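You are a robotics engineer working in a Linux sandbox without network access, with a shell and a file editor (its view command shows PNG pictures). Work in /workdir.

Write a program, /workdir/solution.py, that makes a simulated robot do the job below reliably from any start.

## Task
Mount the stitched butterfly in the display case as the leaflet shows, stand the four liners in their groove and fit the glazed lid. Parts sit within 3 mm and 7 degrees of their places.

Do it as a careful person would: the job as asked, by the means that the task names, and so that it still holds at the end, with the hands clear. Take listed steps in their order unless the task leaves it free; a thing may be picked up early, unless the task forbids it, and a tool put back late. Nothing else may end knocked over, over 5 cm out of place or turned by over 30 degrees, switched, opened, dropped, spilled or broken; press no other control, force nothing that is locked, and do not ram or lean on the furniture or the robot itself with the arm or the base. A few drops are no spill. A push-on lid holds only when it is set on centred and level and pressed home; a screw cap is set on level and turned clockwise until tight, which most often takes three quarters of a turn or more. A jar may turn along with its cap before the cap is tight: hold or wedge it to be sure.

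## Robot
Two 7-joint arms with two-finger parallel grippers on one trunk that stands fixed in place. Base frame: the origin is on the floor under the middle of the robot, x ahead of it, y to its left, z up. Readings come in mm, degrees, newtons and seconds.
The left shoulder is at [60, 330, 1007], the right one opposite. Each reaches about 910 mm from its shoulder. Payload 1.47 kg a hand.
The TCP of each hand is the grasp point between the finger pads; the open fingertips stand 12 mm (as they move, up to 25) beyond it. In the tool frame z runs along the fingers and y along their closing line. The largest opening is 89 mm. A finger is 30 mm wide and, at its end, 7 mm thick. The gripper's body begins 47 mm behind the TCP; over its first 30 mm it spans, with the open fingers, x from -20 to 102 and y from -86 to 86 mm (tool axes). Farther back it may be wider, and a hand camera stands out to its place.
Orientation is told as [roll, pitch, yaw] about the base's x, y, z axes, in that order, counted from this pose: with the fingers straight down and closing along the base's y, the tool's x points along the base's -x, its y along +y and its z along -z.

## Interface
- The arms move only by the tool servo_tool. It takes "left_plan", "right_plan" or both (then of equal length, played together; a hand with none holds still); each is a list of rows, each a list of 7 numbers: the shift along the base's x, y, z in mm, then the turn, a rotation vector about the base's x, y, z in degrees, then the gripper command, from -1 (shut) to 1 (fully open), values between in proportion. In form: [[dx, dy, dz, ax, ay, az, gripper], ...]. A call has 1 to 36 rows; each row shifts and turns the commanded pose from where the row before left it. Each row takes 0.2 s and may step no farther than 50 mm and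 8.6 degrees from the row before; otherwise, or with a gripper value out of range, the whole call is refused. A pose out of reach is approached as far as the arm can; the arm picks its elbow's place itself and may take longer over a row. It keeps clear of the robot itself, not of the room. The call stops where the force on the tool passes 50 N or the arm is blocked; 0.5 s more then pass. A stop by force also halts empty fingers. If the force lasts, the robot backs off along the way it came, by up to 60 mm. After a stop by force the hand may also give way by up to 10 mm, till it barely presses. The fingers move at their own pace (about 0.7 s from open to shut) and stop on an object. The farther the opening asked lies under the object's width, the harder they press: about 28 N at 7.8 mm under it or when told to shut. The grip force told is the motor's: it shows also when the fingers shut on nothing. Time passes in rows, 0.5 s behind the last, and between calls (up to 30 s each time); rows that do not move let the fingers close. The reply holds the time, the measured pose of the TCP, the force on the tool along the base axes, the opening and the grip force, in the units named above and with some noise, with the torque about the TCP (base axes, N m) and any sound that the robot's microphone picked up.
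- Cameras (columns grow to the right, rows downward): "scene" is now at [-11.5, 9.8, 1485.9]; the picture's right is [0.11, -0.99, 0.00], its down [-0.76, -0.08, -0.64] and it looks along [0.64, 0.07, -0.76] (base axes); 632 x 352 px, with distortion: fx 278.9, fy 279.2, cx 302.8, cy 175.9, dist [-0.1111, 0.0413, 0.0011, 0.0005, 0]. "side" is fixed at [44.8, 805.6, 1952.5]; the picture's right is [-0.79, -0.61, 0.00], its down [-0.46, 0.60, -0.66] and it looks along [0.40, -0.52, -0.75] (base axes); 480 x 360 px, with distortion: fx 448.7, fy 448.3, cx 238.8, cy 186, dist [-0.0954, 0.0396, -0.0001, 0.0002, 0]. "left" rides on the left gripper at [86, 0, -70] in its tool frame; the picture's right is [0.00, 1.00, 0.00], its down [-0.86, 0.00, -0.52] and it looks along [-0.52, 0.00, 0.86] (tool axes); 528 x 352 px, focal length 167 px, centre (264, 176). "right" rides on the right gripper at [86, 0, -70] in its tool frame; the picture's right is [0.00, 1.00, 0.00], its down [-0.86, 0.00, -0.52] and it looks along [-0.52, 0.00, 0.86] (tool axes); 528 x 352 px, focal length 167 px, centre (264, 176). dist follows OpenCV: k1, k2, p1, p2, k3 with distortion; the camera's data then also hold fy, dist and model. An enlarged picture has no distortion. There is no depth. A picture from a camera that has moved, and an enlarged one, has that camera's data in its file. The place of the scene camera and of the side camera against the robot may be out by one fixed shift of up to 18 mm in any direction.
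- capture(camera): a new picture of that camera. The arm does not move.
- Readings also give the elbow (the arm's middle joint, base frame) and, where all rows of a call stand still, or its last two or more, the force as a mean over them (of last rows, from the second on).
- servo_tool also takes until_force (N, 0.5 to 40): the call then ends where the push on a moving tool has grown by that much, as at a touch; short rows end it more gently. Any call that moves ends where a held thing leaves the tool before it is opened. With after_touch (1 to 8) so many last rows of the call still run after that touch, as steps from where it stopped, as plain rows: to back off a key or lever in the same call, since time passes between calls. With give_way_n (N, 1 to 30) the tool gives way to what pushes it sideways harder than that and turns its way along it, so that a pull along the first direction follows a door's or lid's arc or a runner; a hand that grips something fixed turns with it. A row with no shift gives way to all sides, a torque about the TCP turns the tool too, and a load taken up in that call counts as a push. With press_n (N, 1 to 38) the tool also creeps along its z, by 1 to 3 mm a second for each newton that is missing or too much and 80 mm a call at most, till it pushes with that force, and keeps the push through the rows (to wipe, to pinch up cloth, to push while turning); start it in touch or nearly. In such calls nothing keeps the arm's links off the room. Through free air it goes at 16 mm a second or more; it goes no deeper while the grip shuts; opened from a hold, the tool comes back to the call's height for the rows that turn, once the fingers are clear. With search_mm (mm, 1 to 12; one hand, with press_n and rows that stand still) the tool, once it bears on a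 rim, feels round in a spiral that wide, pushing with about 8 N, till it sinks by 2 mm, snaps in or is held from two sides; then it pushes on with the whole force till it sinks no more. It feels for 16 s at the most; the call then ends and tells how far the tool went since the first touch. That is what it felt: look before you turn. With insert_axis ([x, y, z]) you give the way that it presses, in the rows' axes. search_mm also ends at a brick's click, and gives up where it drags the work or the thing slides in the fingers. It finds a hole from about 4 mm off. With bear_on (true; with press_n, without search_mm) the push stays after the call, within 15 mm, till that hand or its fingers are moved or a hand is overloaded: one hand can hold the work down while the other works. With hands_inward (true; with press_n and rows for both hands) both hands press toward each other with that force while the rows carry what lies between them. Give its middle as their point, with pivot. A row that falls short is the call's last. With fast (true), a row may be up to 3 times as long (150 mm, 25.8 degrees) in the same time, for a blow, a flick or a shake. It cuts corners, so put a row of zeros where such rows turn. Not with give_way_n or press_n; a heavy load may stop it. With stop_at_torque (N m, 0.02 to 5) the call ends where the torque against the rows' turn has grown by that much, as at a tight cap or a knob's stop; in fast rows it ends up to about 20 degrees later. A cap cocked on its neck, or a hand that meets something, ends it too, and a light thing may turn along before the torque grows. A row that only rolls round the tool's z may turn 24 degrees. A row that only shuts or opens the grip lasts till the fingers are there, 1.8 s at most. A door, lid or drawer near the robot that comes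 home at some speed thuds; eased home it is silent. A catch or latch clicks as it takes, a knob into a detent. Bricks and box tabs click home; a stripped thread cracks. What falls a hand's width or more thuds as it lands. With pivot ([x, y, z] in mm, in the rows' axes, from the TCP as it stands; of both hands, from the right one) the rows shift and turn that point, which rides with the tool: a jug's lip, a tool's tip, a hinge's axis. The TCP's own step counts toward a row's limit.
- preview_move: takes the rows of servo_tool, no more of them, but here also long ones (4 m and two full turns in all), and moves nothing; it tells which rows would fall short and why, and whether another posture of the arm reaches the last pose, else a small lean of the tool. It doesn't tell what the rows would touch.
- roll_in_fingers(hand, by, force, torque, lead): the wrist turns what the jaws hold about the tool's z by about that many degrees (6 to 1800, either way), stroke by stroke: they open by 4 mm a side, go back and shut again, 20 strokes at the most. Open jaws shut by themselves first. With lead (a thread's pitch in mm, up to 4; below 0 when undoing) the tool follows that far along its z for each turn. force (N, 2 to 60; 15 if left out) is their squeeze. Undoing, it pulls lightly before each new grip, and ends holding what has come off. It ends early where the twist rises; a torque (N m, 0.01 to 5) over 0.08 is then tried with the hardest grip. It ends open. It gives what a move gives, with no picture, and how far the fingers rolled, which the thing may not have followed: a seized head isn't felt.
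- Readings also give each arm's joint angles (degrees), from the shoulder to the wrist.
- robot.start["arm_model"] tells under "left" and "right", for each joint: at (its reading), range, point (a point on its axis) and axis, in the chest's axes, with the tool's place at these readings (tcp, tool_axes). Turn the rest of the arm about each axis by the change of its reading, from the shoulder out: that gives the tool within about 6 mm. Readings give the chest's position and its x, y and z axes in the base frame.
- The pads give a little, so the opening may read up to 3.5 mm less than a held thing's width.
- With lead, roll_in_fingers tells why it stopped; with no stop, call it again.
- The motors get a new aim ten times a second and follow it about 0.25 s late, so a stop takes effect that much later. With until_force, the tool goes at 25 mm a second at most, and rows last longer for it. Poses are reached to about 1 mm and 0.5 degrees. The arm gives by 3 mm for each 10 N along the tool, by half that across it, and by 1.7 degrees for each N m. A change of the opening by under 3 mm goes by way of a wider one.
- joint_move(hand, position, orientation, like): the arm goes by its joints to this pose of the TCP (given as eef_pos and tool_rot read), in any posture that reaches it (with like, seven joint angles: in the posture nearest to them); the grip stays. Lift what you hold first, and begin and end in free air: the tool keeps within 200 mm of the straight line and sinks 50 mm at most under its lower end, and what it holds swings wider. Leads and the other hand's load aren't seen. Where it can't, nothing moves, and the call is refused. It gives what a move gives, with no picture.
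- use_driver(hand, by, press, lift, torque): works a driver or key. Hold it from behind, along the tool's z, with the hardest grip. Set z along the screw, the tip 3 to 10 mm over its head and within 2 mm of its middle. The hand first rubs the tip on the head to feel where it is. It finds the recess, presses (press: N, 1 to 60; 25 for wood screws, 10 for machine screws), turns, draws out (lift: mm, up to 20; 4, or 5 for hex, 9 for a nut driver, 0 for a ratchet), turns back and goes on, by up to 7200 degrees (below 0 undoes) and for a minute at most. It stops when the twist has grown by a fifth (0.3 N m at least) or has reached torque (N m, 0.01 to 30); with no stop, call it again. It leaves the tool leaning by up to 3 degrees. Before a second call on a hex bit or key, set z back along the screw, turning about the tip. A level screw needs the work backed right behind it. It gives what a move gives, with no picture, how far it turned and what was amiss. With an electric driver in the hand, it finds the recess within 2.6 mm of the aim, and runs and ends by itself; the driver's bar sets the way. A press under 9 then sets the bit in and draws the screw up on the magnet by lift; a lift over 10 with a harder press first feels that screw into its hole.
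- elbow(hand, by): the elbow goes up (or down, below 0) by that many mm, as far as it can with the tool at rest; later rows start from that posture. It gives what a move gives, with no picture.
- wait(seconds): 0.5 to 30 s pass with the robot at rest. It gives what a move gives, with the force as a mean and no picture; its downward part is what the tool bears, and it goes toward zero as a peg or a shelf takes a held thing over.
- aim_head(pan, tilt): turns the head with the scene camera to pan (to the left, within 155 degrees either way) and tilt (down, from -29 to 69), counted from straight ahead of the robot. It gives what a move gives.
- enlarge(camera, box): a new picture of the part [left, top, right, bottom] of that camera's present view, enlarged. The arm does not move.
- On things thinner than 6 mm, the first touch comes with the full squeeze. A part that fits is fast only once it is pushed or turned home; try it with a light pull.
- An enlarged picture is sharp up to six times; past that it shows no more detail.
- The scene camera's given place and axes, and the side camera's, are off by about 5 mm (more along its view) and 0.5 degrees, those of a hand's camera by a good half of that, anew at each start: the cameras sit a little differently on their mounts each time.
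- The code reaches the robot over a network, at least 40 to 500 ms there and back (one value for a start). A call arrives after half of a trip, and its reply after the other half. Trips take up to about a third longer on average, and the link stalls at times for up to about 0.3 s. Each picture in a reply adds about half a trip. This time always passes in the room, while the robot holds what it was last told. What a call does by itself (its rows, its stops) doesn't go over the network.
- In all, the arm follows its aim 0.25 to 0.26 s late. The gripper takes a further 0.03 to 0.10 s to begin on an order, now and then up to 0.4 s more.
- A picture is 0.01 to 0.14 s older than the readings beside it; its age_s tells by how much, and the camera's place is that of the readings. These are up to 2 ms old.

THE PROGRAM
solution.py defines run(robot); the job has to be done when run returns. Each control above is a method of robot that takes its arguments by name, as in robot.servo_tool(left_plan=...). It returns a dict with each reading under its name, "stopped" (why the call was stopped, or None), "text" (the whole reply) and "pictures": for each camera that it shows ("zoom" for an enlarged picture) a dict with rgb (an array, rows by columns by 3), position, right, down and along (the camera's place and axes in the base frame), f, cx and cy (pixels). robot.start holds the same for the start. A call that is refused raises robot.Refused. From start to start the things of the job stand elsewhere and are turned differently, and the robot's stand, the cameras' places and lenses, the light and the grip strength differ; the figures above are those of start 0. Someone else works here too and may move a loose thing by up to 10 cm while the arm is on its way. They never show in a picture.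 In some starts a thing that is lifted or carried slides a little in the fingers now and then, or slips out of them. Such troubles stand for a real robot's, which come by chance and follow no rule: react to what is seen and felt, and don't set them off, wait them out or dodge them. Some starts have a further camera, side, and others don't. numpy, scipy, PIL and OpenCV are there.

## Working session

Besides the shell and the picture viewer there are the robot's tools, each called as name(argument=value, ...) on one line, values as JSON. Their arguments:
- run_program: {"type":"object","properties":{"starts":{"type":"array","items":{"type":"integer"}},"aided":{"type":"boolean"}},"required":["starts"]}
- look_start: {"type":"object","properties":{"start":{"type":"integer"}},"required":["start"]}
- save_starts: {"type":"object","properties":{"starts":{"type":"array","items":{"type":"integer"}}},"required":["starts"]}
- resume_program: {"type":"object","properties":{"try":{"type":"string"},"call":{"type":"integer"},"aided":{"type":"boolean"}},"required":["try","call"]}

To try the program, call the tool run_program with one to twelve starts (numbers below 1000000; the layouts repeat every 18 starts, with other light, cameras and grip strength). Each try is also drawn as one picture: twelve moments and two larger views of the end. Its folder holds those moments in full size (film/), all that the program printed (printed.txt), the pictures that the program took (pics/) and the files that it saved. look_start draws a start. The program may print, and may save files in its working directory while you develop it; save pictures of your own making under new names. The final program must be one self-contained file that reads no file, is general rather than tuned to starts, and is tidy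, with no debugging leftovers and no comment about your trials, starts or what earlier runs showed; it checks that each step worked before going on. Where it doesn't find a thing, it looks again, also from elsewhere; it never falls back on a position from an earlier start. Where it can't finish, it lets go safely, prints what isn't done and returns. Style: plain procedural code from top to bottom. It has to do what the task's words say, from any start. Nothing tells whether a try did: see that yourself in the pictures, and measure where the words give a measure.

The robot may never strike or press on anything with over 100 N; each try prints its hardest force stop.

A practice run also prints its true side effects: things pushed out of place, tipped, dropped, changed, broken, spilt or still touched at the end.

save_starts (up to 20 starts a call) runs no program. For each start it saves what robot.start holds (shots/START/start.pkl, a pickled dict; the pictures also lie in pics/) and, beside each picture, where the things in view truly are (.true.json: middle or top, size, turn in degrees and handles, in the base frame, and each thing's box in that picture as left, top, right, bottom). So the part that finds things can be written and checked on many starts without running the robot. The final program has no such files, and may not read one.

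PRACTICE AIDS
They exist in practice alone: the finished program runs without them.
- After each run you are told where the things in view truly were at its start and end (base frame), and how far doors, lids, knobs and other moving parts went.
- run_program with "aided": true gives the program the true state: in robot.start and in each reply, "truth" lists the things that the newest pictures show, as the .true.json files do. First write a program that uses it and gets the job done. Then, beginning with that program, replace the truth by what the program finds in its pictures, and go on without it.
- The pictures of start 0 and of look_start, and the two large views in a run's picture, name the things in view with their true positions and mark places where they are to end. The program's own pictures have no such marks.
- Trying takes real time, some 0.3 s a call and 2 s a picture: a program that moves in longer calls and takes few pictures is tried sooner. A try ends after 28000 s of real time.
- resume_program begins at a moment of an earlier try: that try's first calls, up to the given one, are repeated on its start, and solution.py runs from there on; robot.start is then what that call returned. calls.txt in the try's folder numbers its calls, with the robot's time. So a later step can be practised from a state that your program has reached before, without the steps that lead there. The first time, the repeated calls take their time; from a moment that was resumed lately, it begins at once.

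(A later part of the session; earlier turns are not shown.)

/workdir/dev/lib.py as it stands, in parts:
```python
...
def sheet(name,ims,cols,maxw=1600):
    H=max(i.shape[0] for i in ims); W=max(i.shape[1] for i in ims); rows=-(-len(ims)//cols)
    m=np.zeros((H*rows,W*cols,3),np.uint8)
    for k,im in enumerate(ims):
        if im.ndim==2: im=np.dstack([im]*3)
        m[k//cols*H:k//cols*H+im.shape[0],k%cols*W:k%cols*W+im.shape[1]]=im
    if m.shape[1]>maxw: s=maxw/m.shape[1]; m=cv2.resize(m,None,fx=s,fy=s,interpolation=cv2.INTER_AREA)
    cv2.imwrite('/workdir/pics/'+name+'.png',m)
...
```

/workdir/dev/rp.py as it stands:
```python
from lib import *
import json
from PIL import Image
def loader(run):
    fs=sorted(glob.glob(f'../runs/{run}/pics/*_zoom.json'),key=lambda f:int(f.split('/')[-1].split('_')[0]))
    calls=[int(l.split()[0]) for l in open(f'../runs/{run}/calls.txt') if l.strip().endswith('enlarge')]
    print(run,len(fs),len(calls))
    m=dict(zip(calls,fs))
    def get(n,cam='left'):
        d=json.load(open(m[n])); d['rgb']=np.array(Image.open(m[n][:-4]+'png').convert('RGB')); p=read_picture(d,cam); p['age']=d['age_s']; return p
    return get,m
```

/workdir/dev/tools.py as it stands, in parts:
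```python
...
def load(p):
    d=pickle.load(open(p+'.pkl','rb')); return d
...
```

run_program(starts=[549,556,559,560,561,562,563,564,565,566,567,568])

```text
start 549: the program ran to its end; ended at 716 s after 500 calls; force stops 1, the hardest at 50 N; side effects: none; picture: runs/043_start549/film.png
truly, at the start (base frame, mm): display case middle [625.0, -63.0, 756.0], turned -88.0 degrees; hind wing middle [449.0, 141.0, 755.0], turned -91.0 degrees; fore wing middle [612.0, 134.0, 753.0], turned 3.0 degrees; hind wing middle [452.0, 273.0, 755.0], turned -91.0 degrees; fore wing middle [544.0, 256.0, 759.0], turned -91.0 degrees; butterfly body middle [454.0, 207.0, 763.0], turned -91.0 degrees; long liner middle [510.0, -35.0, 763.0], turned -89.0 degrees; long liner middle [474.0, -36.0, 763.0], turned -89.0 degrees; short liner middle [438.0, -36.0, 763.0], turned -89.0 degrees; short liner middle [402.0, -37.0, 763.0], turned -89.0 degrees; glazed lid middle [467.0, -296.0, 754.0], turned -93.0 degrees; wing board middle [497.0, 206.0, 747.0], turned -91.0 degrees; liner block middle [456.0, -36.0, 747.0], turned -89.0 degrees; embroidery hoop middle [704.0, 238.0, 744.0], turned -20.0 degrees
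truly, at the end (base frame, mm): display case middle [624.0, -68.0, 756.0], turned -87.0 degrees; hind wing middle [603.0, -44.0, 755.0], turned -86.0 degrees; fore wing middle [646.0, -30.0, 759.0], turned -89.0 degrees; hind wing middle [605.0, -93.0, 755.0], turned -87.0 degrees; fore wing middle [649.0, -103.0, 759.0], turned -87.0 degrees; butterfly body middle [621.0, -68.0, 763.0], turned -87.0 degrees; long liner middle [691.0, -64.0, 763.0], turned -87.0 degrees; long liner middle [557.0, -71.0, 763.0], turned -87.0 degrees; short liner middle [620.0, 14.0, 763.0], turned 3.0 degrees; short liner middle [628.0, -149.0, 763.0], turned 3.0 degrees; glazed lid middle [624.0, -67.0, 786.0], turned -88.0 degrees; wing board middle [497.0, 206.0, 747.0], turned -91.0 degrees; lint roller middle [660.0, 460.0, 766.0], turned -85.0 degrees

start 556: the program ran to its end; ended at 975 s after 597 calls; force stops 0; side effects: none; picture: runs/043_start556/film.png
truly, at the start (base frame, mm): display case middle [678.0, 19.0, 756.0], turned -91.0 degrees; hind wing middle [484.0, 209.0, 755.0], turned -92.0 degrees; fore wing middle [666.0, 169.0, 753.0], turned -27.0 degrees; hind wing middle [490.0, 341.0, 755.0], turned -92.0 degrees; fore wing middle [581.0, 322.0, 759.0], turned -92.0 degrees; butterfly body middle [490.0, 275.0, 763.0], turned -92.0 degrees; long liner middle [561.0, -49.0, 763.0], turned -93.0 degrees; long liner middle [525.0, -47.0, 763.0], turned -93.0 degrees; short liner middle [489.0, -44.0, 763.0], turned -93.0 degrees; short liner middle [453.0, -42.0, 763.0], turned -93.0 degrees; glazed lid middle [559.0, -323.0, 754.0], turned -178.0 degrees; wing board middle [533.0, 273.0, 747.0], turned -92.0 degrees; liner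 block middle [507.0, -46.0, 747.0], turned -93.0 degrees; embroidery hoop middle [754.0, 288.0, 744.0], turned -20.0 degrees; lint roller middle [710.0, 510.0, 766.0], turned -85.0 degrees
truly, at the end (base frame, mm): display case middle [676.0, 15.0, 756.0], turned -92.0 degrees; hind wing middle [657.0, 41.0, 755.0], turned -92.0 degrees; fore wing middle [701.0, 51.0, 759.0], turned -92.0 degrees; hind wing middle [656.0, -9.0, 755.0], turned -92.0 degrees; fore wing middle [698.0, -22.0, 759.0], turned -92.0 degrees; butterfly body middle [673.0, 15.0, 763.0], turned -92.0 degrees; long liner middle [743.0, 13.0, 763.0], turned -92.0 degrees; long liner middle [610.0, 18.0, 763.0], turned -92.0 degrees; short liner middle [680.0, 97.0, 763.0], turned -2.0 degrees; short liner middle [673.0, -67.0, 763.0], turned -2.0 degrees; glazed lid middle [678.0, 16.0, 786.0], turned -92.0 degrees; wing board middle [533.0, 273.0, 747.0], turned -92.0 degrees; lint roller middle [710.0, 510.0, 766.0], turned -85.0 degrees

start 559: the program ran to its end; ended at 801 s after 508 calls; force stops 0; side effects: none; picture: runs/043_start559/film.png
truly, at the start (base frame, mm): display case middle [737.0, -51.0, 756.0], turned -89.0 degrees; hind wing middle [540.0, 151.0, 755.0], turned -94.0 degrees; fore wing middle [633.0, 160.0, 759.0], turned -94.0 degrees; hind wing middle [548.0, 283.0, 755.0], turned -94.0 degrees; fore wing middle [639.0, 262.0, 759.0], turned -94.0 degrees; butterfly body middle [547.0, 217.0, 763.0], turned -94.0 degrees; long liner middle [613.0, -69.0, 763.0], turned -90.0 degrees; long liner middle [577.0, -69.0, 763.0], turned -90.0 degrees; short liner middle [541.0, -69.0, 763.0], turned -90.0 degrees; short liner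 middle [505.0, -69.0, 763.0], turned -90.0 degrees; glazed lid middle [617.0, -308.0, 754.0], turned 100.0 degrees; wing board middle [590.0, 214.0, 747.0], turned -94.0 degrees; liner block middle [559.0, -69.0, 747.0], turned -90.0 degrees
truly, at the end (base frame, mm): display case middle [736.0, -54.0, 756.0], turned -90.0 degrees; hind wing middle [716.0, -29.0, 755.0], turned -89.0 degrees; fore wing middle [759.0, -17.0, 759.0], turned -89.0 degrees; hind wing middle [716.0, -78.0, 755.0], turned -90.0 degrees; fore wing middle [759.0, -90.0, 759.0], turned -90.0 degrees; butterfly body middle [733.0, -54.0, 763.0], turned -90.0 degrees; long liner middle [802.0, -53.0, 763.0], turned -90.0 degrees; long liner middle [669.0, -55.0, 763.0], turned -90.0 degrees; short liner middle [735.0, 28.0, 763.0], turned 1.0 degrees; short liner middle [736.0, -135.0, 763.0], turned 0.0 degrees; glazed lid middle [737.0, -53.0, 786.0], turned 90.0 degrees; wing board middle [590.0, 213.0, 747.0], turned -94.0 degrees

start 560: the program ran to its end; ended at 810 s after 581 calls; force stops 0; side effects: none; picture: runs/043_start560/film.png
truly, at the start (base frame, mm): display case middle [676.0, -83.0, 756.0], turned -91.0 degrees; hind wing middle [662.0, 185.0, 750.0], turned 25.0 degrees; fore wing middle [563.0, 115.0, 759.0], turned -92.0 degrees; hind wing middle [475.0, 235.0, 755.0], turned -92.0 degrees; fore wing middle [566.0, 217.0, 759.0], turned -92.0 degrees; butterfly body middle [657.0, 99.0, 757.0], turned 146.0 degrees; long liner middle [562.0, -85.0, 763.0], turned -90.0 degrees; long liner middle [526.0, -85.0, 763.0], turned -90.0 degrees; short liner middle [490.0, -85.0, 763.0], turned -90.0 degrees; short liner middle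 [454.0, -85.0, 763.0], turned -90.0 degrees; glazed lid middle [576.0, -390.0, 754.0], turned -93.0 degrees; wing board middle [519.0, 167.0, 747.0], turned -92.0 degrees; liner block middle [508.0, -85.0, 747.0], turned -90.0 degrees; embroidery hoop middle [754.0, 188.0, 744.0], turned -20.0 degrees
truly, at the end (base frame, mm): display case middle [675.0, -88.0, 756.0], turned -92.0 degrees; hind wing middle [656.0, -62.0, 755.0], turned -92.0 degrees; fore wing middle [700.0, -52.0, 759.0], turned -92.0 degrees; hind wing middle [654.0, -111.0, 755.0], turned -92.0 degrees; fore wing middle [697.0, -125.0, 759.0], turned -92.0 degrees; butterfly body middle [672.0, -87.0, 763.0], turned -92.0 degrees; long liner middle [742.0, -90.0, 763.0], turned -92.0 degrees; long liner middle [608.0, -85.0, 763.0], turned -92.0 degrees; short liner middle [677.0, -6.0, 763.0], turned -2.0 degrees; short liner middle [672.0, -169.0, 763.0], turned -2.0 degrees; glazed lid middle [675.0, -87.0, 786.0], turned -92.0 degrees; wing board middle [519.0, 167.0, 747.0], turned -92.0 degrees; lint roller middle [710.0, 410.0, 766.0], turned -85.0 degrees

start 561: the program ran to its end; ended at 831 s after 504 calls; force stops 0; side effects: none; picture: runs/043_start561/film.png
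truly, at the start (base frame, mm): display case middle [731.0, -27.0, 756.0], turned -90.0 degrees; hind wing middle [538.0, 122.0, 755.0], turned -83.0 degrees; fore wing middle [628.0, 148.0, 759.0], turned -83.0 degrees; hind wing middle [523.0, 254.0, 755.0], turned -83.0 degrees; fore wing middle [616.0, 249.0, 759.0], turned -83.0 degrees; butterfly body middle [534.0, 188.0, 763.0], turned -83.0 degrees; long liner middle [608.0, -50.0, 763.0], turned -97.0 degrees; long liner middle [572.0, -46.0, 763.0], turned -97.0 degrees; short liner middle [536.0, -41.0, 763.0], turned -97.0 degrees; short liner middle [501.0, -36.0, 763.0], turned -97.0 degrees; glazed lid middle [599.0, -339.0, 754.0], turned -109.0 degrees; wing board middle [576.0, 193.0, 747.0], turned -83.0 degrees; liner block middle [554.0, -43.0, 747.0], turned -97.0 degrees
truly, at the end (base frame, mm): display case middle [730.0, -27.0, 756.0], turned -90.0 degrees; hind wing middle [711.0, -3.0, 755.0], turned -90.0 degrees; fore wing middle [754.0, 10.0, 759.0], turned -90.0 degrees; hind wing middle [711.0, -52.0, 755.0], turned -90.0 degrees; fore wing middle [754.0, -64.0, 759.0], turned -90.0 degrees; butterfly body middle [727.0, -27.0, 763.0], turned -90.0 degrees; long liner middle [797.0, -27.0, 763.0], turned -90.0 degrees; long liner middle [664.0, -27.0, 763.0], turned -90.0 degrees; short liner middle [730.0, 55.0, 763.0], turned 0.0 degrees; short liner middle [731.0, -109.0, 763.0], turned 0.0 degrees; glazed lid middle [731.0, -27.0, 786.0], turned -90.0 degrees; wing board middle [576.0, 193.0, 747.0], turned -83.0 degrees

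start 562: the program ran to its end; ended at 1062 s after 571 calls; force stops 0; side effects: none; picture: runs/043_start562/film.png
truly, at the start (base frame, mm): display case middle [672.0, -53.0, 756.0], turned -88.0 degrees; hind wing middle [491.0, 133.0, 755.0], turned -95.0 degrees; fore wing middle [656.0, 137.0, 753.0], turned 168.0 degrees; hind wing middle [503.0, 265.0, 755.0], turned -95.0 degrees; fore wing middle [593.0, 242.0, 759.0], turned -95.0 degrees; butterfly body middle [500.0, 199.0, 763.0], turned -95.0 degrees; long liner middle [562.0, -35.0, 763.0], turned -90.0 degrees; long liner middle [526.0, -35.0, 763.0], turned -90.0 degrees; short liner middle [490.0, -35.0, 763.0], turned -90.0 degrees; short liner middle [454.0, -35.0, 763.0], turned -90.0 degrees; glazed lid middle [562.0, -374.0, 754.0], turned -97.0 degrees; wing board middle [543.0, 195.0, 747.0], turned -95.0 degrees; liner block middle [508.0, -35.0, 747.0], turned -90.0 degrees; embroidery hoop middle [754.0, 238.0, 744.0], turned -20.0 degrees
truly, at the end (base frame, mm): display case middle [581.0, -69.0, 756.0], turned -86.0 degrees; hind wing middle [559.0, -46.0, 755.0], turned -85.0 degrees; fore wing middle [602.0, -30.0, 759.0], turned -87.0 degrees; hind wing middle [563.0, -95.0, 755.0], turned -84.0 degrees; fore wing middle [609.0, -100.0, 764.0], turned -88.0 degrees; butterfly body middle [578.0, -69.0, 763.0], turned -83.0 degrees; long liner middle [648.0, -64.0, 763.0], turned -86.0 degrees; long liner middle [514.0, -74.0, 763.0], turned -86.0 degrees; short liner middle [575.0, 13.0, 763.0], turned 4.0 degrees; short liner middle [585.0, -135.0, 757.0], turned 4.0 degrees; glazed lid middle [546.0, -506.0, 754.0], turned -97.0 degrees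; liner block middle [509.0, -281.0, 747.0], turned -89.0 degrees; wing board middle [543.0, 195.0, 747.0], turned -95.0 degrees; lint roller middle [710.0, 460.0, 766.0], turned -85.0 degrees
Stopped, because the right liner lies where the fingers can't get at it
Not mounted: right liner, lid

start 563: the program ran to its end; ended at 706 s after 483 calls; force stops 0; side effects: none; picture: runs/043_start563/film.png
truly, at the start (base frame, mm): display case middle [623.0, -95.0, 756.0], turned -90.0 degrees; hind wing middle [416.0, 78.0, 755.0], turned -88.0 degrees; fore wing middle [507.0, 96.0, 759.0], turned -88.0 degrees; hind wing middle [412.0, 210.0, 755.0], turned -88.0 degrees; fore wing middle [504.0, 198.0, 759.0], turned -88.0 degrees; butterfly body middle [417.0, 144.0, 763.0], turned -88.0 degrees; long liner middle [511.0, -79.0, 763.0], turned -92.0 degrees; long liner middle [475.0, -78.0, 763.0], turned -92.0 degrees; short liner middle [439.0, -77.0, 763.0], turned -92.0 degrees; short liner middle [403.0, -76.0, 763.0], turned -92.0 degrees; glazed lid middle [476.0, -320.0, 754.0], turned -17.0 degrees; wing board middle [460.0, 145.0, 747.0], turned -88.0 degrees; liner block middle [457.0, -78.0, 747.0], turned -92.0 degrees; embroidery hoop middle [704.0, 188.0, 744.0], turned -20.0 degrees; lint roller middle [660.0, 410.0, 766.0], turned -85.0 degrees
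truly, at the end (base frame, mm): display case middle [623.0, -107.0, 756.0], turned -90.0 degrees; hind wing middle [603.0, -82.0, 755.0], turned -89.0 degrees; fore wing middle [646.0, -70.0, 759.0], turned -90.0 degrees; hind wing middle [603.0, -132.0, 755.0], turned -91.0 degrees; fore wing middle [647.0, -143.0, 759.0], turned -90.0 degrees; butterfly body middle [620.0, -107.0, 763.0], turned -89.0 degrees; long liner middle [690.0, -106.0, 763.0], turned -90.0 degrees; long liner middle [556.0, -107.0, 763.0], turned -90.0 degrees; short liner middle [622.0, -25.0, 763.0], turned 0.0 degrees; short liner middle [624.0, -189.0, 763.0], turned 0.0 degrees; glazed lid middle [624.0, -106.0, 786.0], turned -90.0 degrees; lint roller middle [660.0, 410.0, 766.0], turned -85.0 degrees; wing board middle [460.0, 145.0, 747.0], turned -88.0 degrees

start 564: the program ran to its end; ended at 799 s after 512 calls; force stops 0; side effects: none; picture: runs/043_start564/film.png
truly, at the start (base frame, mm): display case middle [637.0, 65.0, 756.0], turned -90.0 degrees; hind wing middle [432.0, 220.0, 755.0], turned -86.0 degrees; fore wing middle [614.0, 254.0, 753.0], turned 91.0 degrees; hind wing middle [422.0, 351.0, 755.0], turned -86.0 degrees; fore wing middle [514.0, 344.0, 759.0], turned -86.0 degrees; butterfly body middle [430.0, 286.0, 763.0], turned -86.0 degrees; long liner middle [527.0, 39.0, 763.0], turned -90.0 degrees; long liner middle [491.0, 39.0, 763.0], turned -90.0 degrees; short liner middle [455.0, 39.0, 763.0], turned -90.0 degrees; short liner middle [419.0, 39.0, 763.0], turned -90.0 degrees; glazed lid middle [490.0, -260.0, 754.0], turned -41.0 degrees; wing board middle [473.0, 289.0, 747.0], turned -86.0 degrees; liner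 block middle [473.0, 39.0, 747.0], turned -90.0 degrees
truly, at the end (base frame, mm): display case middle [637.0, 63.0, 756.0], turned -91.0 degrees; hind wing middle [617.0, 88.0, 755.0], turned -90.0 degrees; fore wing middle [660.0, 99.0, 759.0], turned -91.0 degrees; hind wing middle [617.0, 38.0, 755.0], turned -91.0 degrees; fore wing middle [660.0, 26.0, 759.0], turned -91.0 degrees; butterfly body middle [634.0, 63.0, 763.0], turned -90.0 degrees; long liner middle [704.0, 62.0, 763.0], turned -91.0 degrees; long liner middle [570.0, 63.0, 763.0], turned -91.0 degrees; short liner middle [637.0, 145.0, 763.0], turned -1.0 degrees; short liner middle [635.0, -19.0, 763.0], turned -1.0 degrees; glazed lid middle [637.0, 63.0, 786.0], turned -90.0 degrees; wing board middle [472.0, 289.0, 747.0], turned -85.0 degrees; lint roller middle [660.0, 560.0, 766.0], turned -85.0 degrees

start 565: the program ran to its end; ended at 794 s after 553 calls; force stops 0; side effects: none; picture: runs/043_start565/film.png
truly, at the start (base frame, mm): display case middle [631.0, 4.0, 756.0], turned -94.0 degrees; hind wing middle [441.0, 174.0, 755.0], turned -81.0 degrees; fore wing middle [619.0, 234.0, 753.0], turned -148.0 degrees; hind wing middle [421.0, 304.0, 755.0], turned -81.0 degrees; fore wing middle [515.0, 304.0, 759.0], turned -81.0 degrees; butterfly body middle [435.0, 240.0, 763.0], turned -81.0 degrees; long liner middle [512.0, 15.0, 763.0], turned -90.0 degrees; long liner middle [476.0, 15.0, 763.0], turned -90.0 degrees; short liner middle [440.0, 15.0, 763.0], turned -90.0 degrees; short liner middle [404.0, 15.0, 763.0], turned -90.0 degrees; glazed lid middle [507.0, -248.0, 754.0], turned 104.0 degrees; liner block middle [458.0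, 15.0, 747.0], turned -90.0 degrees; wing board middle [477.0, 246.0, 747.0], turned -81.0 degrees
truly, at the end (base frame, mm): display case middle [628.0, -7.0, 756.0], turned -93.0 degrees; hind wing middle [610.0, 19.0, 755.0], turned -93.0 degrees; fore wing middle [654.0, 28.0, 759.0], turned -93.0 degrees; hind wing middle [607.0, -30.0, 755.0], turned -93.0 degrees; fore wing middle [650.0, -45.0, 759.0], turned -93.0 degrees; butterfly body middle [625.0, -7.0, 763.0], turned -93.0 degrees; long liner middle [695.0, -10.0, 763.0], turned -93.0 degrees; long liner middle [562.0, -3.0, 763.0], turned -93.0 degrees; short liner middle [633.0, 75.0, 763.0], turned -3.0 degrees; short liner middle [624.0, -89.0, 763.0], turned -3.0 degrees; glazed lid middle [630.0, -6.0, 786.0], turned 87.0 degrees; wing board middle [477.0, 246.0, 747.0], turned -81.0 degrees; lint roller middle [660.0, 510.0, 766.0], turned -85.0 degrees

start 566: the program ran to its end; ended at 799 s after 534 calls; force stops 0; side effects: none; picture: runs/043_start566/film.png
truly, at the start (base frame, mm): display case middle [680.0, -1.0, 756.0], turned -87.0 degrees; hind wing middle [512.0, 220.0, 755.0], turned -90.0 degrees; fore wing middle [605.0, 235.0, 759.0], turned -90.0 degrees; hind wing middle [513.0, 352.0, 755.0], turned -90.0 degrees; fore wing middle [605.0, 337.0, 759.0], turned -90.0 degrees; butterfly body middle [516.0, 286.0, 763.0], turned -90.0 degrees; long liner middle [558.0, 4.0, 763.0], turned -90.0 degrees; long liner middle [522.0, 4.0, 763.0], turned -90.0 degrees; short liner middle [486.0, 4.0, 763.0], turned -90.0 degrees; short liner middle [450.0, 4.0, 763.0], turned -90.0 degrees; glazed lid middle [539.0, -251.0, 754.0], turned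 -111.0 degrees; liner block middle [504.0, 4.0, 747.0], turned -90.0 degrees; wing board middle [559.0, 286.0, 747.0], turned -90.0 degrees
truly, at the end (base frame, mm): display case middle [678.0, -3.0, 756.0], turned -87.0 degrees; hind wing middle [656.0, 21.0, 755.0], turned -86.0 degrees; fore wing middle [699.0, 35.0, 759.0], turned -87.0 degrees; hind wing middle [659.0, -28.0, 755.0], turned -87.0 degrees; fore wing middle [703.0, -38.0, 759.0], turned -87.0 degrees; butterfly body middle [675.0, -3.0, 763.0], turned -86.0 degrees; long liner middle [744.0, 1.0, 763.0], turned -87.0 degrees; long liner middle [611.0, -6.0, 763.0], turned -87.0 degrees; short liner middle [673.0, 79.0, 763.0], turned 3.0 degrees; short liner middle [682.0, -84.0, 763.0], turned 3.0 degrees; glazed lid middle [678.0, -3.0, 786.0], turned -87.0 degrees; wing board middle [559.0, 286.0, 747.0], turned -90.0 degrees; lint roller middle [710.0, 510.0, 766.0], turned -85.0 degrees

start 567: the program ran to its end; ended at 753 s after 488 calls; force stops 0; side effects: none; picture: runs/043_start567/film.png
truly, at the start (base frame, mm): display case middle [625.0, -63.0, 756.0], turned -88.0 degrees; hind wing middle [449.0, 141.0, 755.0], turned -91.0 degrees; fore wing middle [612.0, 134.0, 753.0], turned 3.0 degrees; hind wing middle [452.0, 273.0, 755.0], turned -91.0 degrees; fore wing middle [544.0, 256.0, 759.0], turned -91.0 degrees; butterfly body middle [454.0, 207.0, 763.0], turned -91.0 degrees; long liner middle [510.0, -35.0, 763.0], turned -89.0 degrees; long liner middle [474.0, -36.0, 763.0], turned -89.0 degrees; short liner middle [438.0, -36.0, 763.0], turned -89.0 degrees; short liner middle [402.0, -37.0, 763.0], turned -89.0 degrees; glazed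 lid middle [467.0, -296.0, 754.0], turned -93.0 degrees; wing board middle [497.0, 206.0, 747.0], turned -91.0 degrees; liner block middle [456.0, -36.0, 747.0], turned -89.0 degrees; embroidery hoop middle [704.0, 238.0, 744.0], turned -20.0 degrees; lint roller middle [660.0, 460.0, 766.0], turned -85.0 degrees; butterfly leaflet middle [830.0, -35.0, 873.0], turned -90.0 degrees
truly, at the end (base frame, mm): display case middle [625.0, -72.0, 756.0], turned -87.0 degrees; hind wing middle [604.0, -48.0, 755.0], turned -88.0 degrees; fore wing middle [646.0, -34.0, 759.0], turned -87.0 degrees; hind wing middle [606.0, -98.0, 755.0], turned -87.0 degrees; fore wing middle [650.0, -107.0, 759.0], turned -87.0 degrees; butterfly body middle [622.0, -72.0, 763.0], turned -87.0 degrees; long liner middle [691.0, -68.0, 763.0], turned -87.0 degrees; long liner middle [558.0, -75.0, 763.0], turned -87.0 degrees; short liner middle [620.0, 10.0, 763.0], turned 3.0 degrees; short liner middle [629.0, -154.0, 763.0], turned 3.0 degrees; glazed lid middle [625.0, -71.0, 786.0], turned -87.0 degrees; wing board middle [496.0, 206.0, 747.0], turned -92.0 degrees; lint roller middle [660.0, 460.0, 766.0], turned -85.0 degrees

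start 568: the program ran to its end; ended at 688 s after 498 calls; force stops 0; side effects: none; picture: runs/043_start568/film.png
truly, at the start (base frame, mm): display case middle [672.0, 67.0, 756.0], turned -91.0 degrees; hind wing middle [483.0, 244.0, 755.0], turned -96.0 degrees; fore wing middle [576.0, 250.0, 759.0], turned -96.0 degrees; hind wing middle [496.0, 376.0, 755.0], turned -96.0 degrees; fore wing middle [586.0, 352.0, 759.0], turned -96.0 degrees; butterfly body middle [667.0, 278.0, 757.0], turned -174.0 degrees; long liner middle [562.0, 65.0, 763.0], turned -90.0 degrees; long liner middle [526.0, 65.0, 763.0], turned -90.0 degrees; short liner middle [490.0, 65.0, 763.0], turned -90.0 degrees; short liner middle [454.0, 65.0, 763.0], turned -90.0 degrees; glazed lid middle [547.0, -166.0, 754.0], turned 99.0 degrees; liner block middle [508.0, 65.0, 747.0], turned -90.0 degrees; wing board middle [536.0, 306.0, 747.0], turned -96.0 degrees
truly, at the end (base frame, mm): display case middle [672.0, 57.0, 756.0], turned -91.0 degrees; hind wing middle [653.0, 82.0, 755.0], turned -91.0 degrees; fore wing middle [696.0, 93.0, 759.0], turned -92.0 degrees; hind wing middle [652.0, 33.0, 755.0], turned -92.0 degrees; fore wing middle [695.0, 20.0, 759.0], turned -92.0 degrees; butterfly body middle [670.0, 57.0, 763.0], turned -91.0 degrees; long liner middle [739.0, 56.0, 763.0], turned -91.0 degrees; long liner middle [606.0, 59.0, 763.0], turned -91.0 degrees; short liner middle [674.0, 139.0, 763.0], turned -1.0 degrees; short liner middle [670.0, -25.0, 763.0], turned -1.0 degrees; glazed lid middle [674.0, 57.0, 786.0], turned 89.0 degrees; wing board middle [536.0, 307.0, 747.0], turned -96.0 degrees; lint roller middle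 [710.0, 560.0, 766.0], turned -85.0 degrees
```

```bash
cd /workdir/dev; cp ../solution.py ../solution_final_v7.py.bak; rm -rf ../src_v7; cp -r ../src ../src_v7; python3 - <<'E'
from rp import *
get,m=loader('043_start562'); ims=[]
for n in list(m)[-35:]:
    im=cv2.imread(m[n][:-4]+'png'); im=cv2.resize(im,(396,264)); cv2.putText(im,f"{n} {[int(v) for v in json.load(open(m[n]))['position']]}",(4,18),0,.6,(0,0,255),2); ims.append(im)
sheet('f562',ims,5)
E
tail -135 ../runs/043_start562/calls.txt | awk '{printf "%s %s %s; ",$1,$2,substr($4,1,3)}'; grep -hv -E "s (servo_tool|enlarge|joint_move|elbow|wait|capture|aim_head)$" ../runs/043*/calls.txt | head; ls ../runs/043_start562/film
```

```text
043_start562 172 172
437 780.3 ser; 438 780.6 enl; 439 782.6 ser; 440 783.0 enl; 441 786.1 ser; 442 786.5 enl; 443 793.6 ser; 444 796.9 ser; 445 798.7 ser; 446 800.4 ser; 447 803.4 ser; 448 803.8 enl; 449 806.8 ser; 450 807.3 enl; 451 809.8 ser; 452 810.2 enl; 453 812.2 ser; 454 812.6 enl; 455 815.6 ser; 456 816.1 enl; 457 822.7 ser; 458 825.8 ser; 459 828.5 ser; 460 830.2 ser; 461 833.1 ser; 462 833.5 enl; 463 836.5 ser; 464 836.9 enl; 465 839.5 ser; 466 839.9 enl; 467 841.7 ser; 468 842.0 enl; 469 845.1 ser; 470 845.6 enl; 471 853.0 ser; 472 856.1 ser; 473 858.5 ser; 474 860.4 ser; 475 862.9 ser; 476 863.4 enl; 477 866.5 ser; 478 866.9 enl; 479 869.5 ser; 480 869.9 enl; 481 871.8 ser; 482 872.2 enl; 483 875.4 ser; 484 875.8 enl; 485 883.4 ser; 486 886.5 ser; 487 888.9 ser; 488 890.7 ser; 489 892.6 ser; 490 893.0 enl; 491 896.0 ser; 492 896.4 enl; 493 898.9 ser; 494 899.3 enl; 495 901.2 ser; 496 901.6 enl; 497 904.7 ser; 498 905.1 enl; 499 911.9 ser; 500 915.2 ser; 501 917.6 ser; 502 919.3 ser; 503 922.6 ser; 504 923.0 enl; 505 926.1 ser; 506 926.5 enl; 507 929.1 ser; 508 929.5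 enl; 509 931.2 ser; 510 931.6 enl; 511 934.7 ser; 512 935.1 enl; 513 943.7 ser; 514 946.8 ser; 515 948.9 ser; 516 950.6 ser; 517 952.5 ser; 518 953.0 enl; 519 956.0 ser; 520 956.4 enl; 521 958.9 ser; 522 959.3 enl; 523 961.0 ser; 524 961.4 enl; 525 964.5 ser; 526 964.9 enl; 527 972.2 ser; 528 975.3 ser; 529 978.2 ser; 530 980.0 ser; 531 982.5 ser; 532 982.9 enl; 533 985.9 ser; 534 986.3 enl; 535 988.9 ser; 536 989.3 enl; 537 991.2 ser; 538 991.6 enl; 539 994.7 ser; 540 995.1 enl; 541 1002.8 ser; 542 1005.9 ser; 543 1008.5 ser; 544 1010.3 ser; 545 1012.8 ser; 546 1013.3 enl; 547 1016.1 ser; 548 1016.5 enl; 549 1019.1 ser; 550 1019.5 enl; 551 1021.2 ser; 552 1021.6 enl; 553 1024.8 ser; 554 1025.2 enl; 555 1032.7 ser; 556 1035.8 ser; 557 1038.3 ser; 558 1040.0 ser; 559 1042.1 ser; 560 1042.5 enl; 561 1045.4 ser; 562 1045.8 enl; 563 1048.3 ser; 564 1048.7 enl; 565 1050.7 ser; 566 1051.1 enl; 567 1054.2 ser; 568 1054.6 enl; 569 1058.6 ser; 570 1059.7 ser; 571 1062.2 joi; 00_0s.png
01_34s.png
02_80s.png
03_120s.png
04_168s.png
05_240s.png
06_371s.png
07_512s.png
08_666s.png
09_780s.png
10_915s.png
11_1062s.png
```

View /workdir/pics/f562.png

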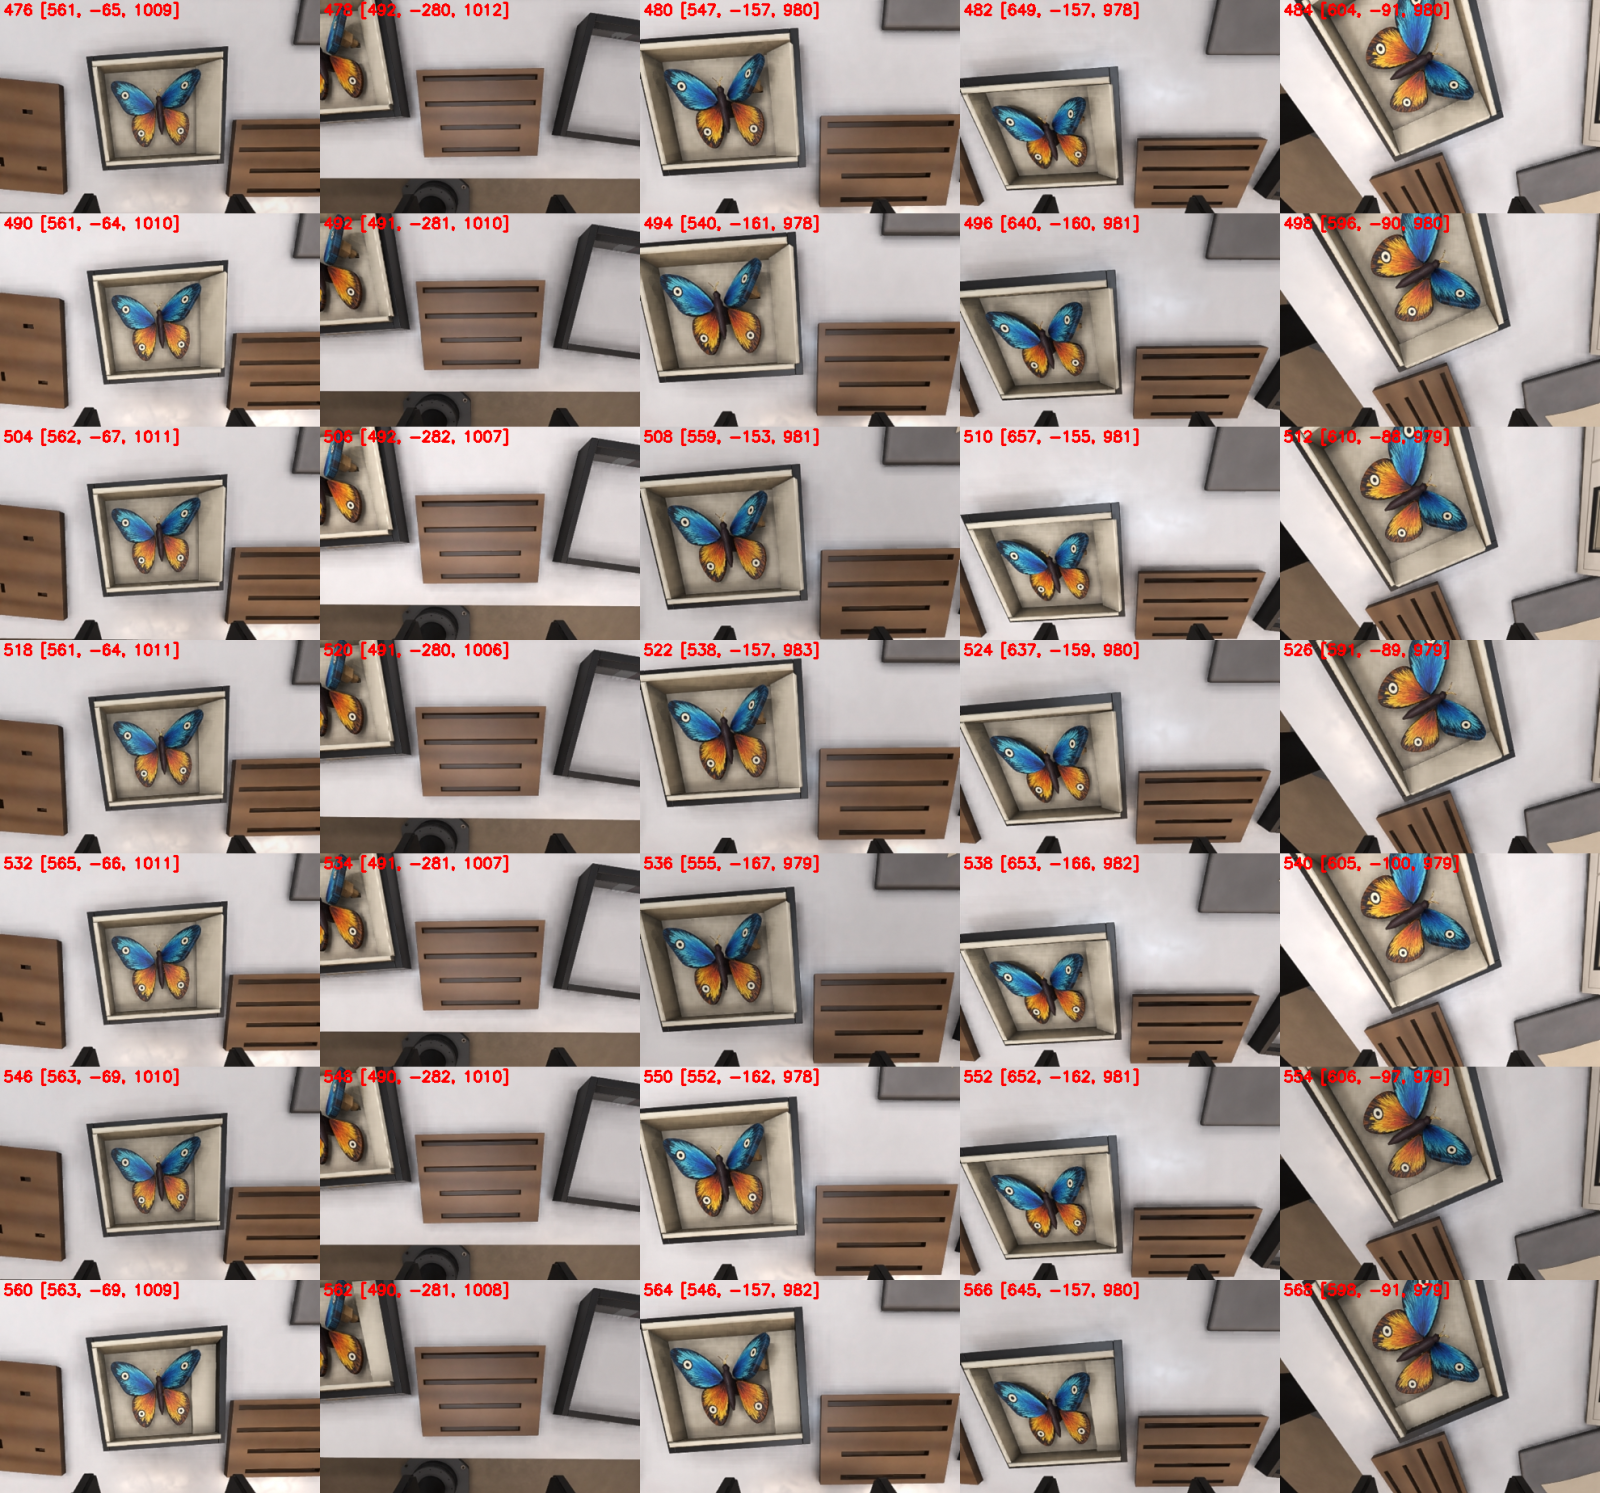

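```bash
cd /workdir/dev; python3 - <<'E'
from rp import *
import io,contextlib
def tile(m,n,s):
    im=cv2.imread(m[n][:-4]+'png'); im=cv2.resize(im,(396,264)); cv2.putText(im,f"{s}:{n}",(4,20),0,.7,(0,0,255),2); return im
ims=[]
for s in (562,549,556,559,560,561,563,564,565,566,567,568):
    with contextlib.redirect_stdout(io.StringIO()): get,m=loader(f'043_start{s}')
    z={n:json.load(open(m[n]))['position'][2] for n in m}; ns=list(m)
    waits=[int(l.split()[0]) for l in open(f'../runs/043_start{s}/calls.txt') if l.strip().endswith('wait')]
    loose=[a for a,b,c in zip(ns,ns[1:],ns[2:]) if a>100 and all(974<z[k]<987 for k in (a,b,c))]
    search=[n for n in ns if 1050<z[n]<1070]; search=[b for a,b in zip(search,search[1:]) if b-a>22]
    print(s,'searches for liner/lid',loose,'for butterfly part',search)
    if s==562: ims+=[tile(m,n,s) for n in ns[ns.index(loose[0])-7:ns.index(loose[0])+3]]
    else:
        for n in loose+search: ims+=[tile(m,k,s) for k in (n,ns[ns.index(n)+1])]
sheet('ev',ims,5)
ends=[]
for s in (549,556,*range(559,569)):
    im=cv2.imread(sorted(glob.glob(f'../runs/043_start{s}/film/*.png'))[-1]); cv2.putText(im,str(s),(4,20),0,.7,(0,0,255),2); ends.append(im)
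sheet('ends',ends,3)
E
```

```text
562 searches for liner/lid [410, 424, 438, 452, 466, 480, 494, 508, 522, 536, 550, 564] for butterfly part []
549 searches for liner/lid [469] for butterfly part []
556 searches for liner/lid [431] for butterfly part []
559 searches for liner/lid [] for butterfly part []
560 searches for liner/lid [] for butterfly part [246]
561 searches for liner/lid [] for butterfly part []
563 searches for liner/lid [] for butterfly part []
564 searches for liner/lid [] for butterfly part []
565 searches for liner/lid [] for butterfly part [203]
566 searches for liner/lid [] for butterfly part []
567 searches for liner/lid [] for butterfly part []
568 searches for liner/lid [] for butterfly part []
```

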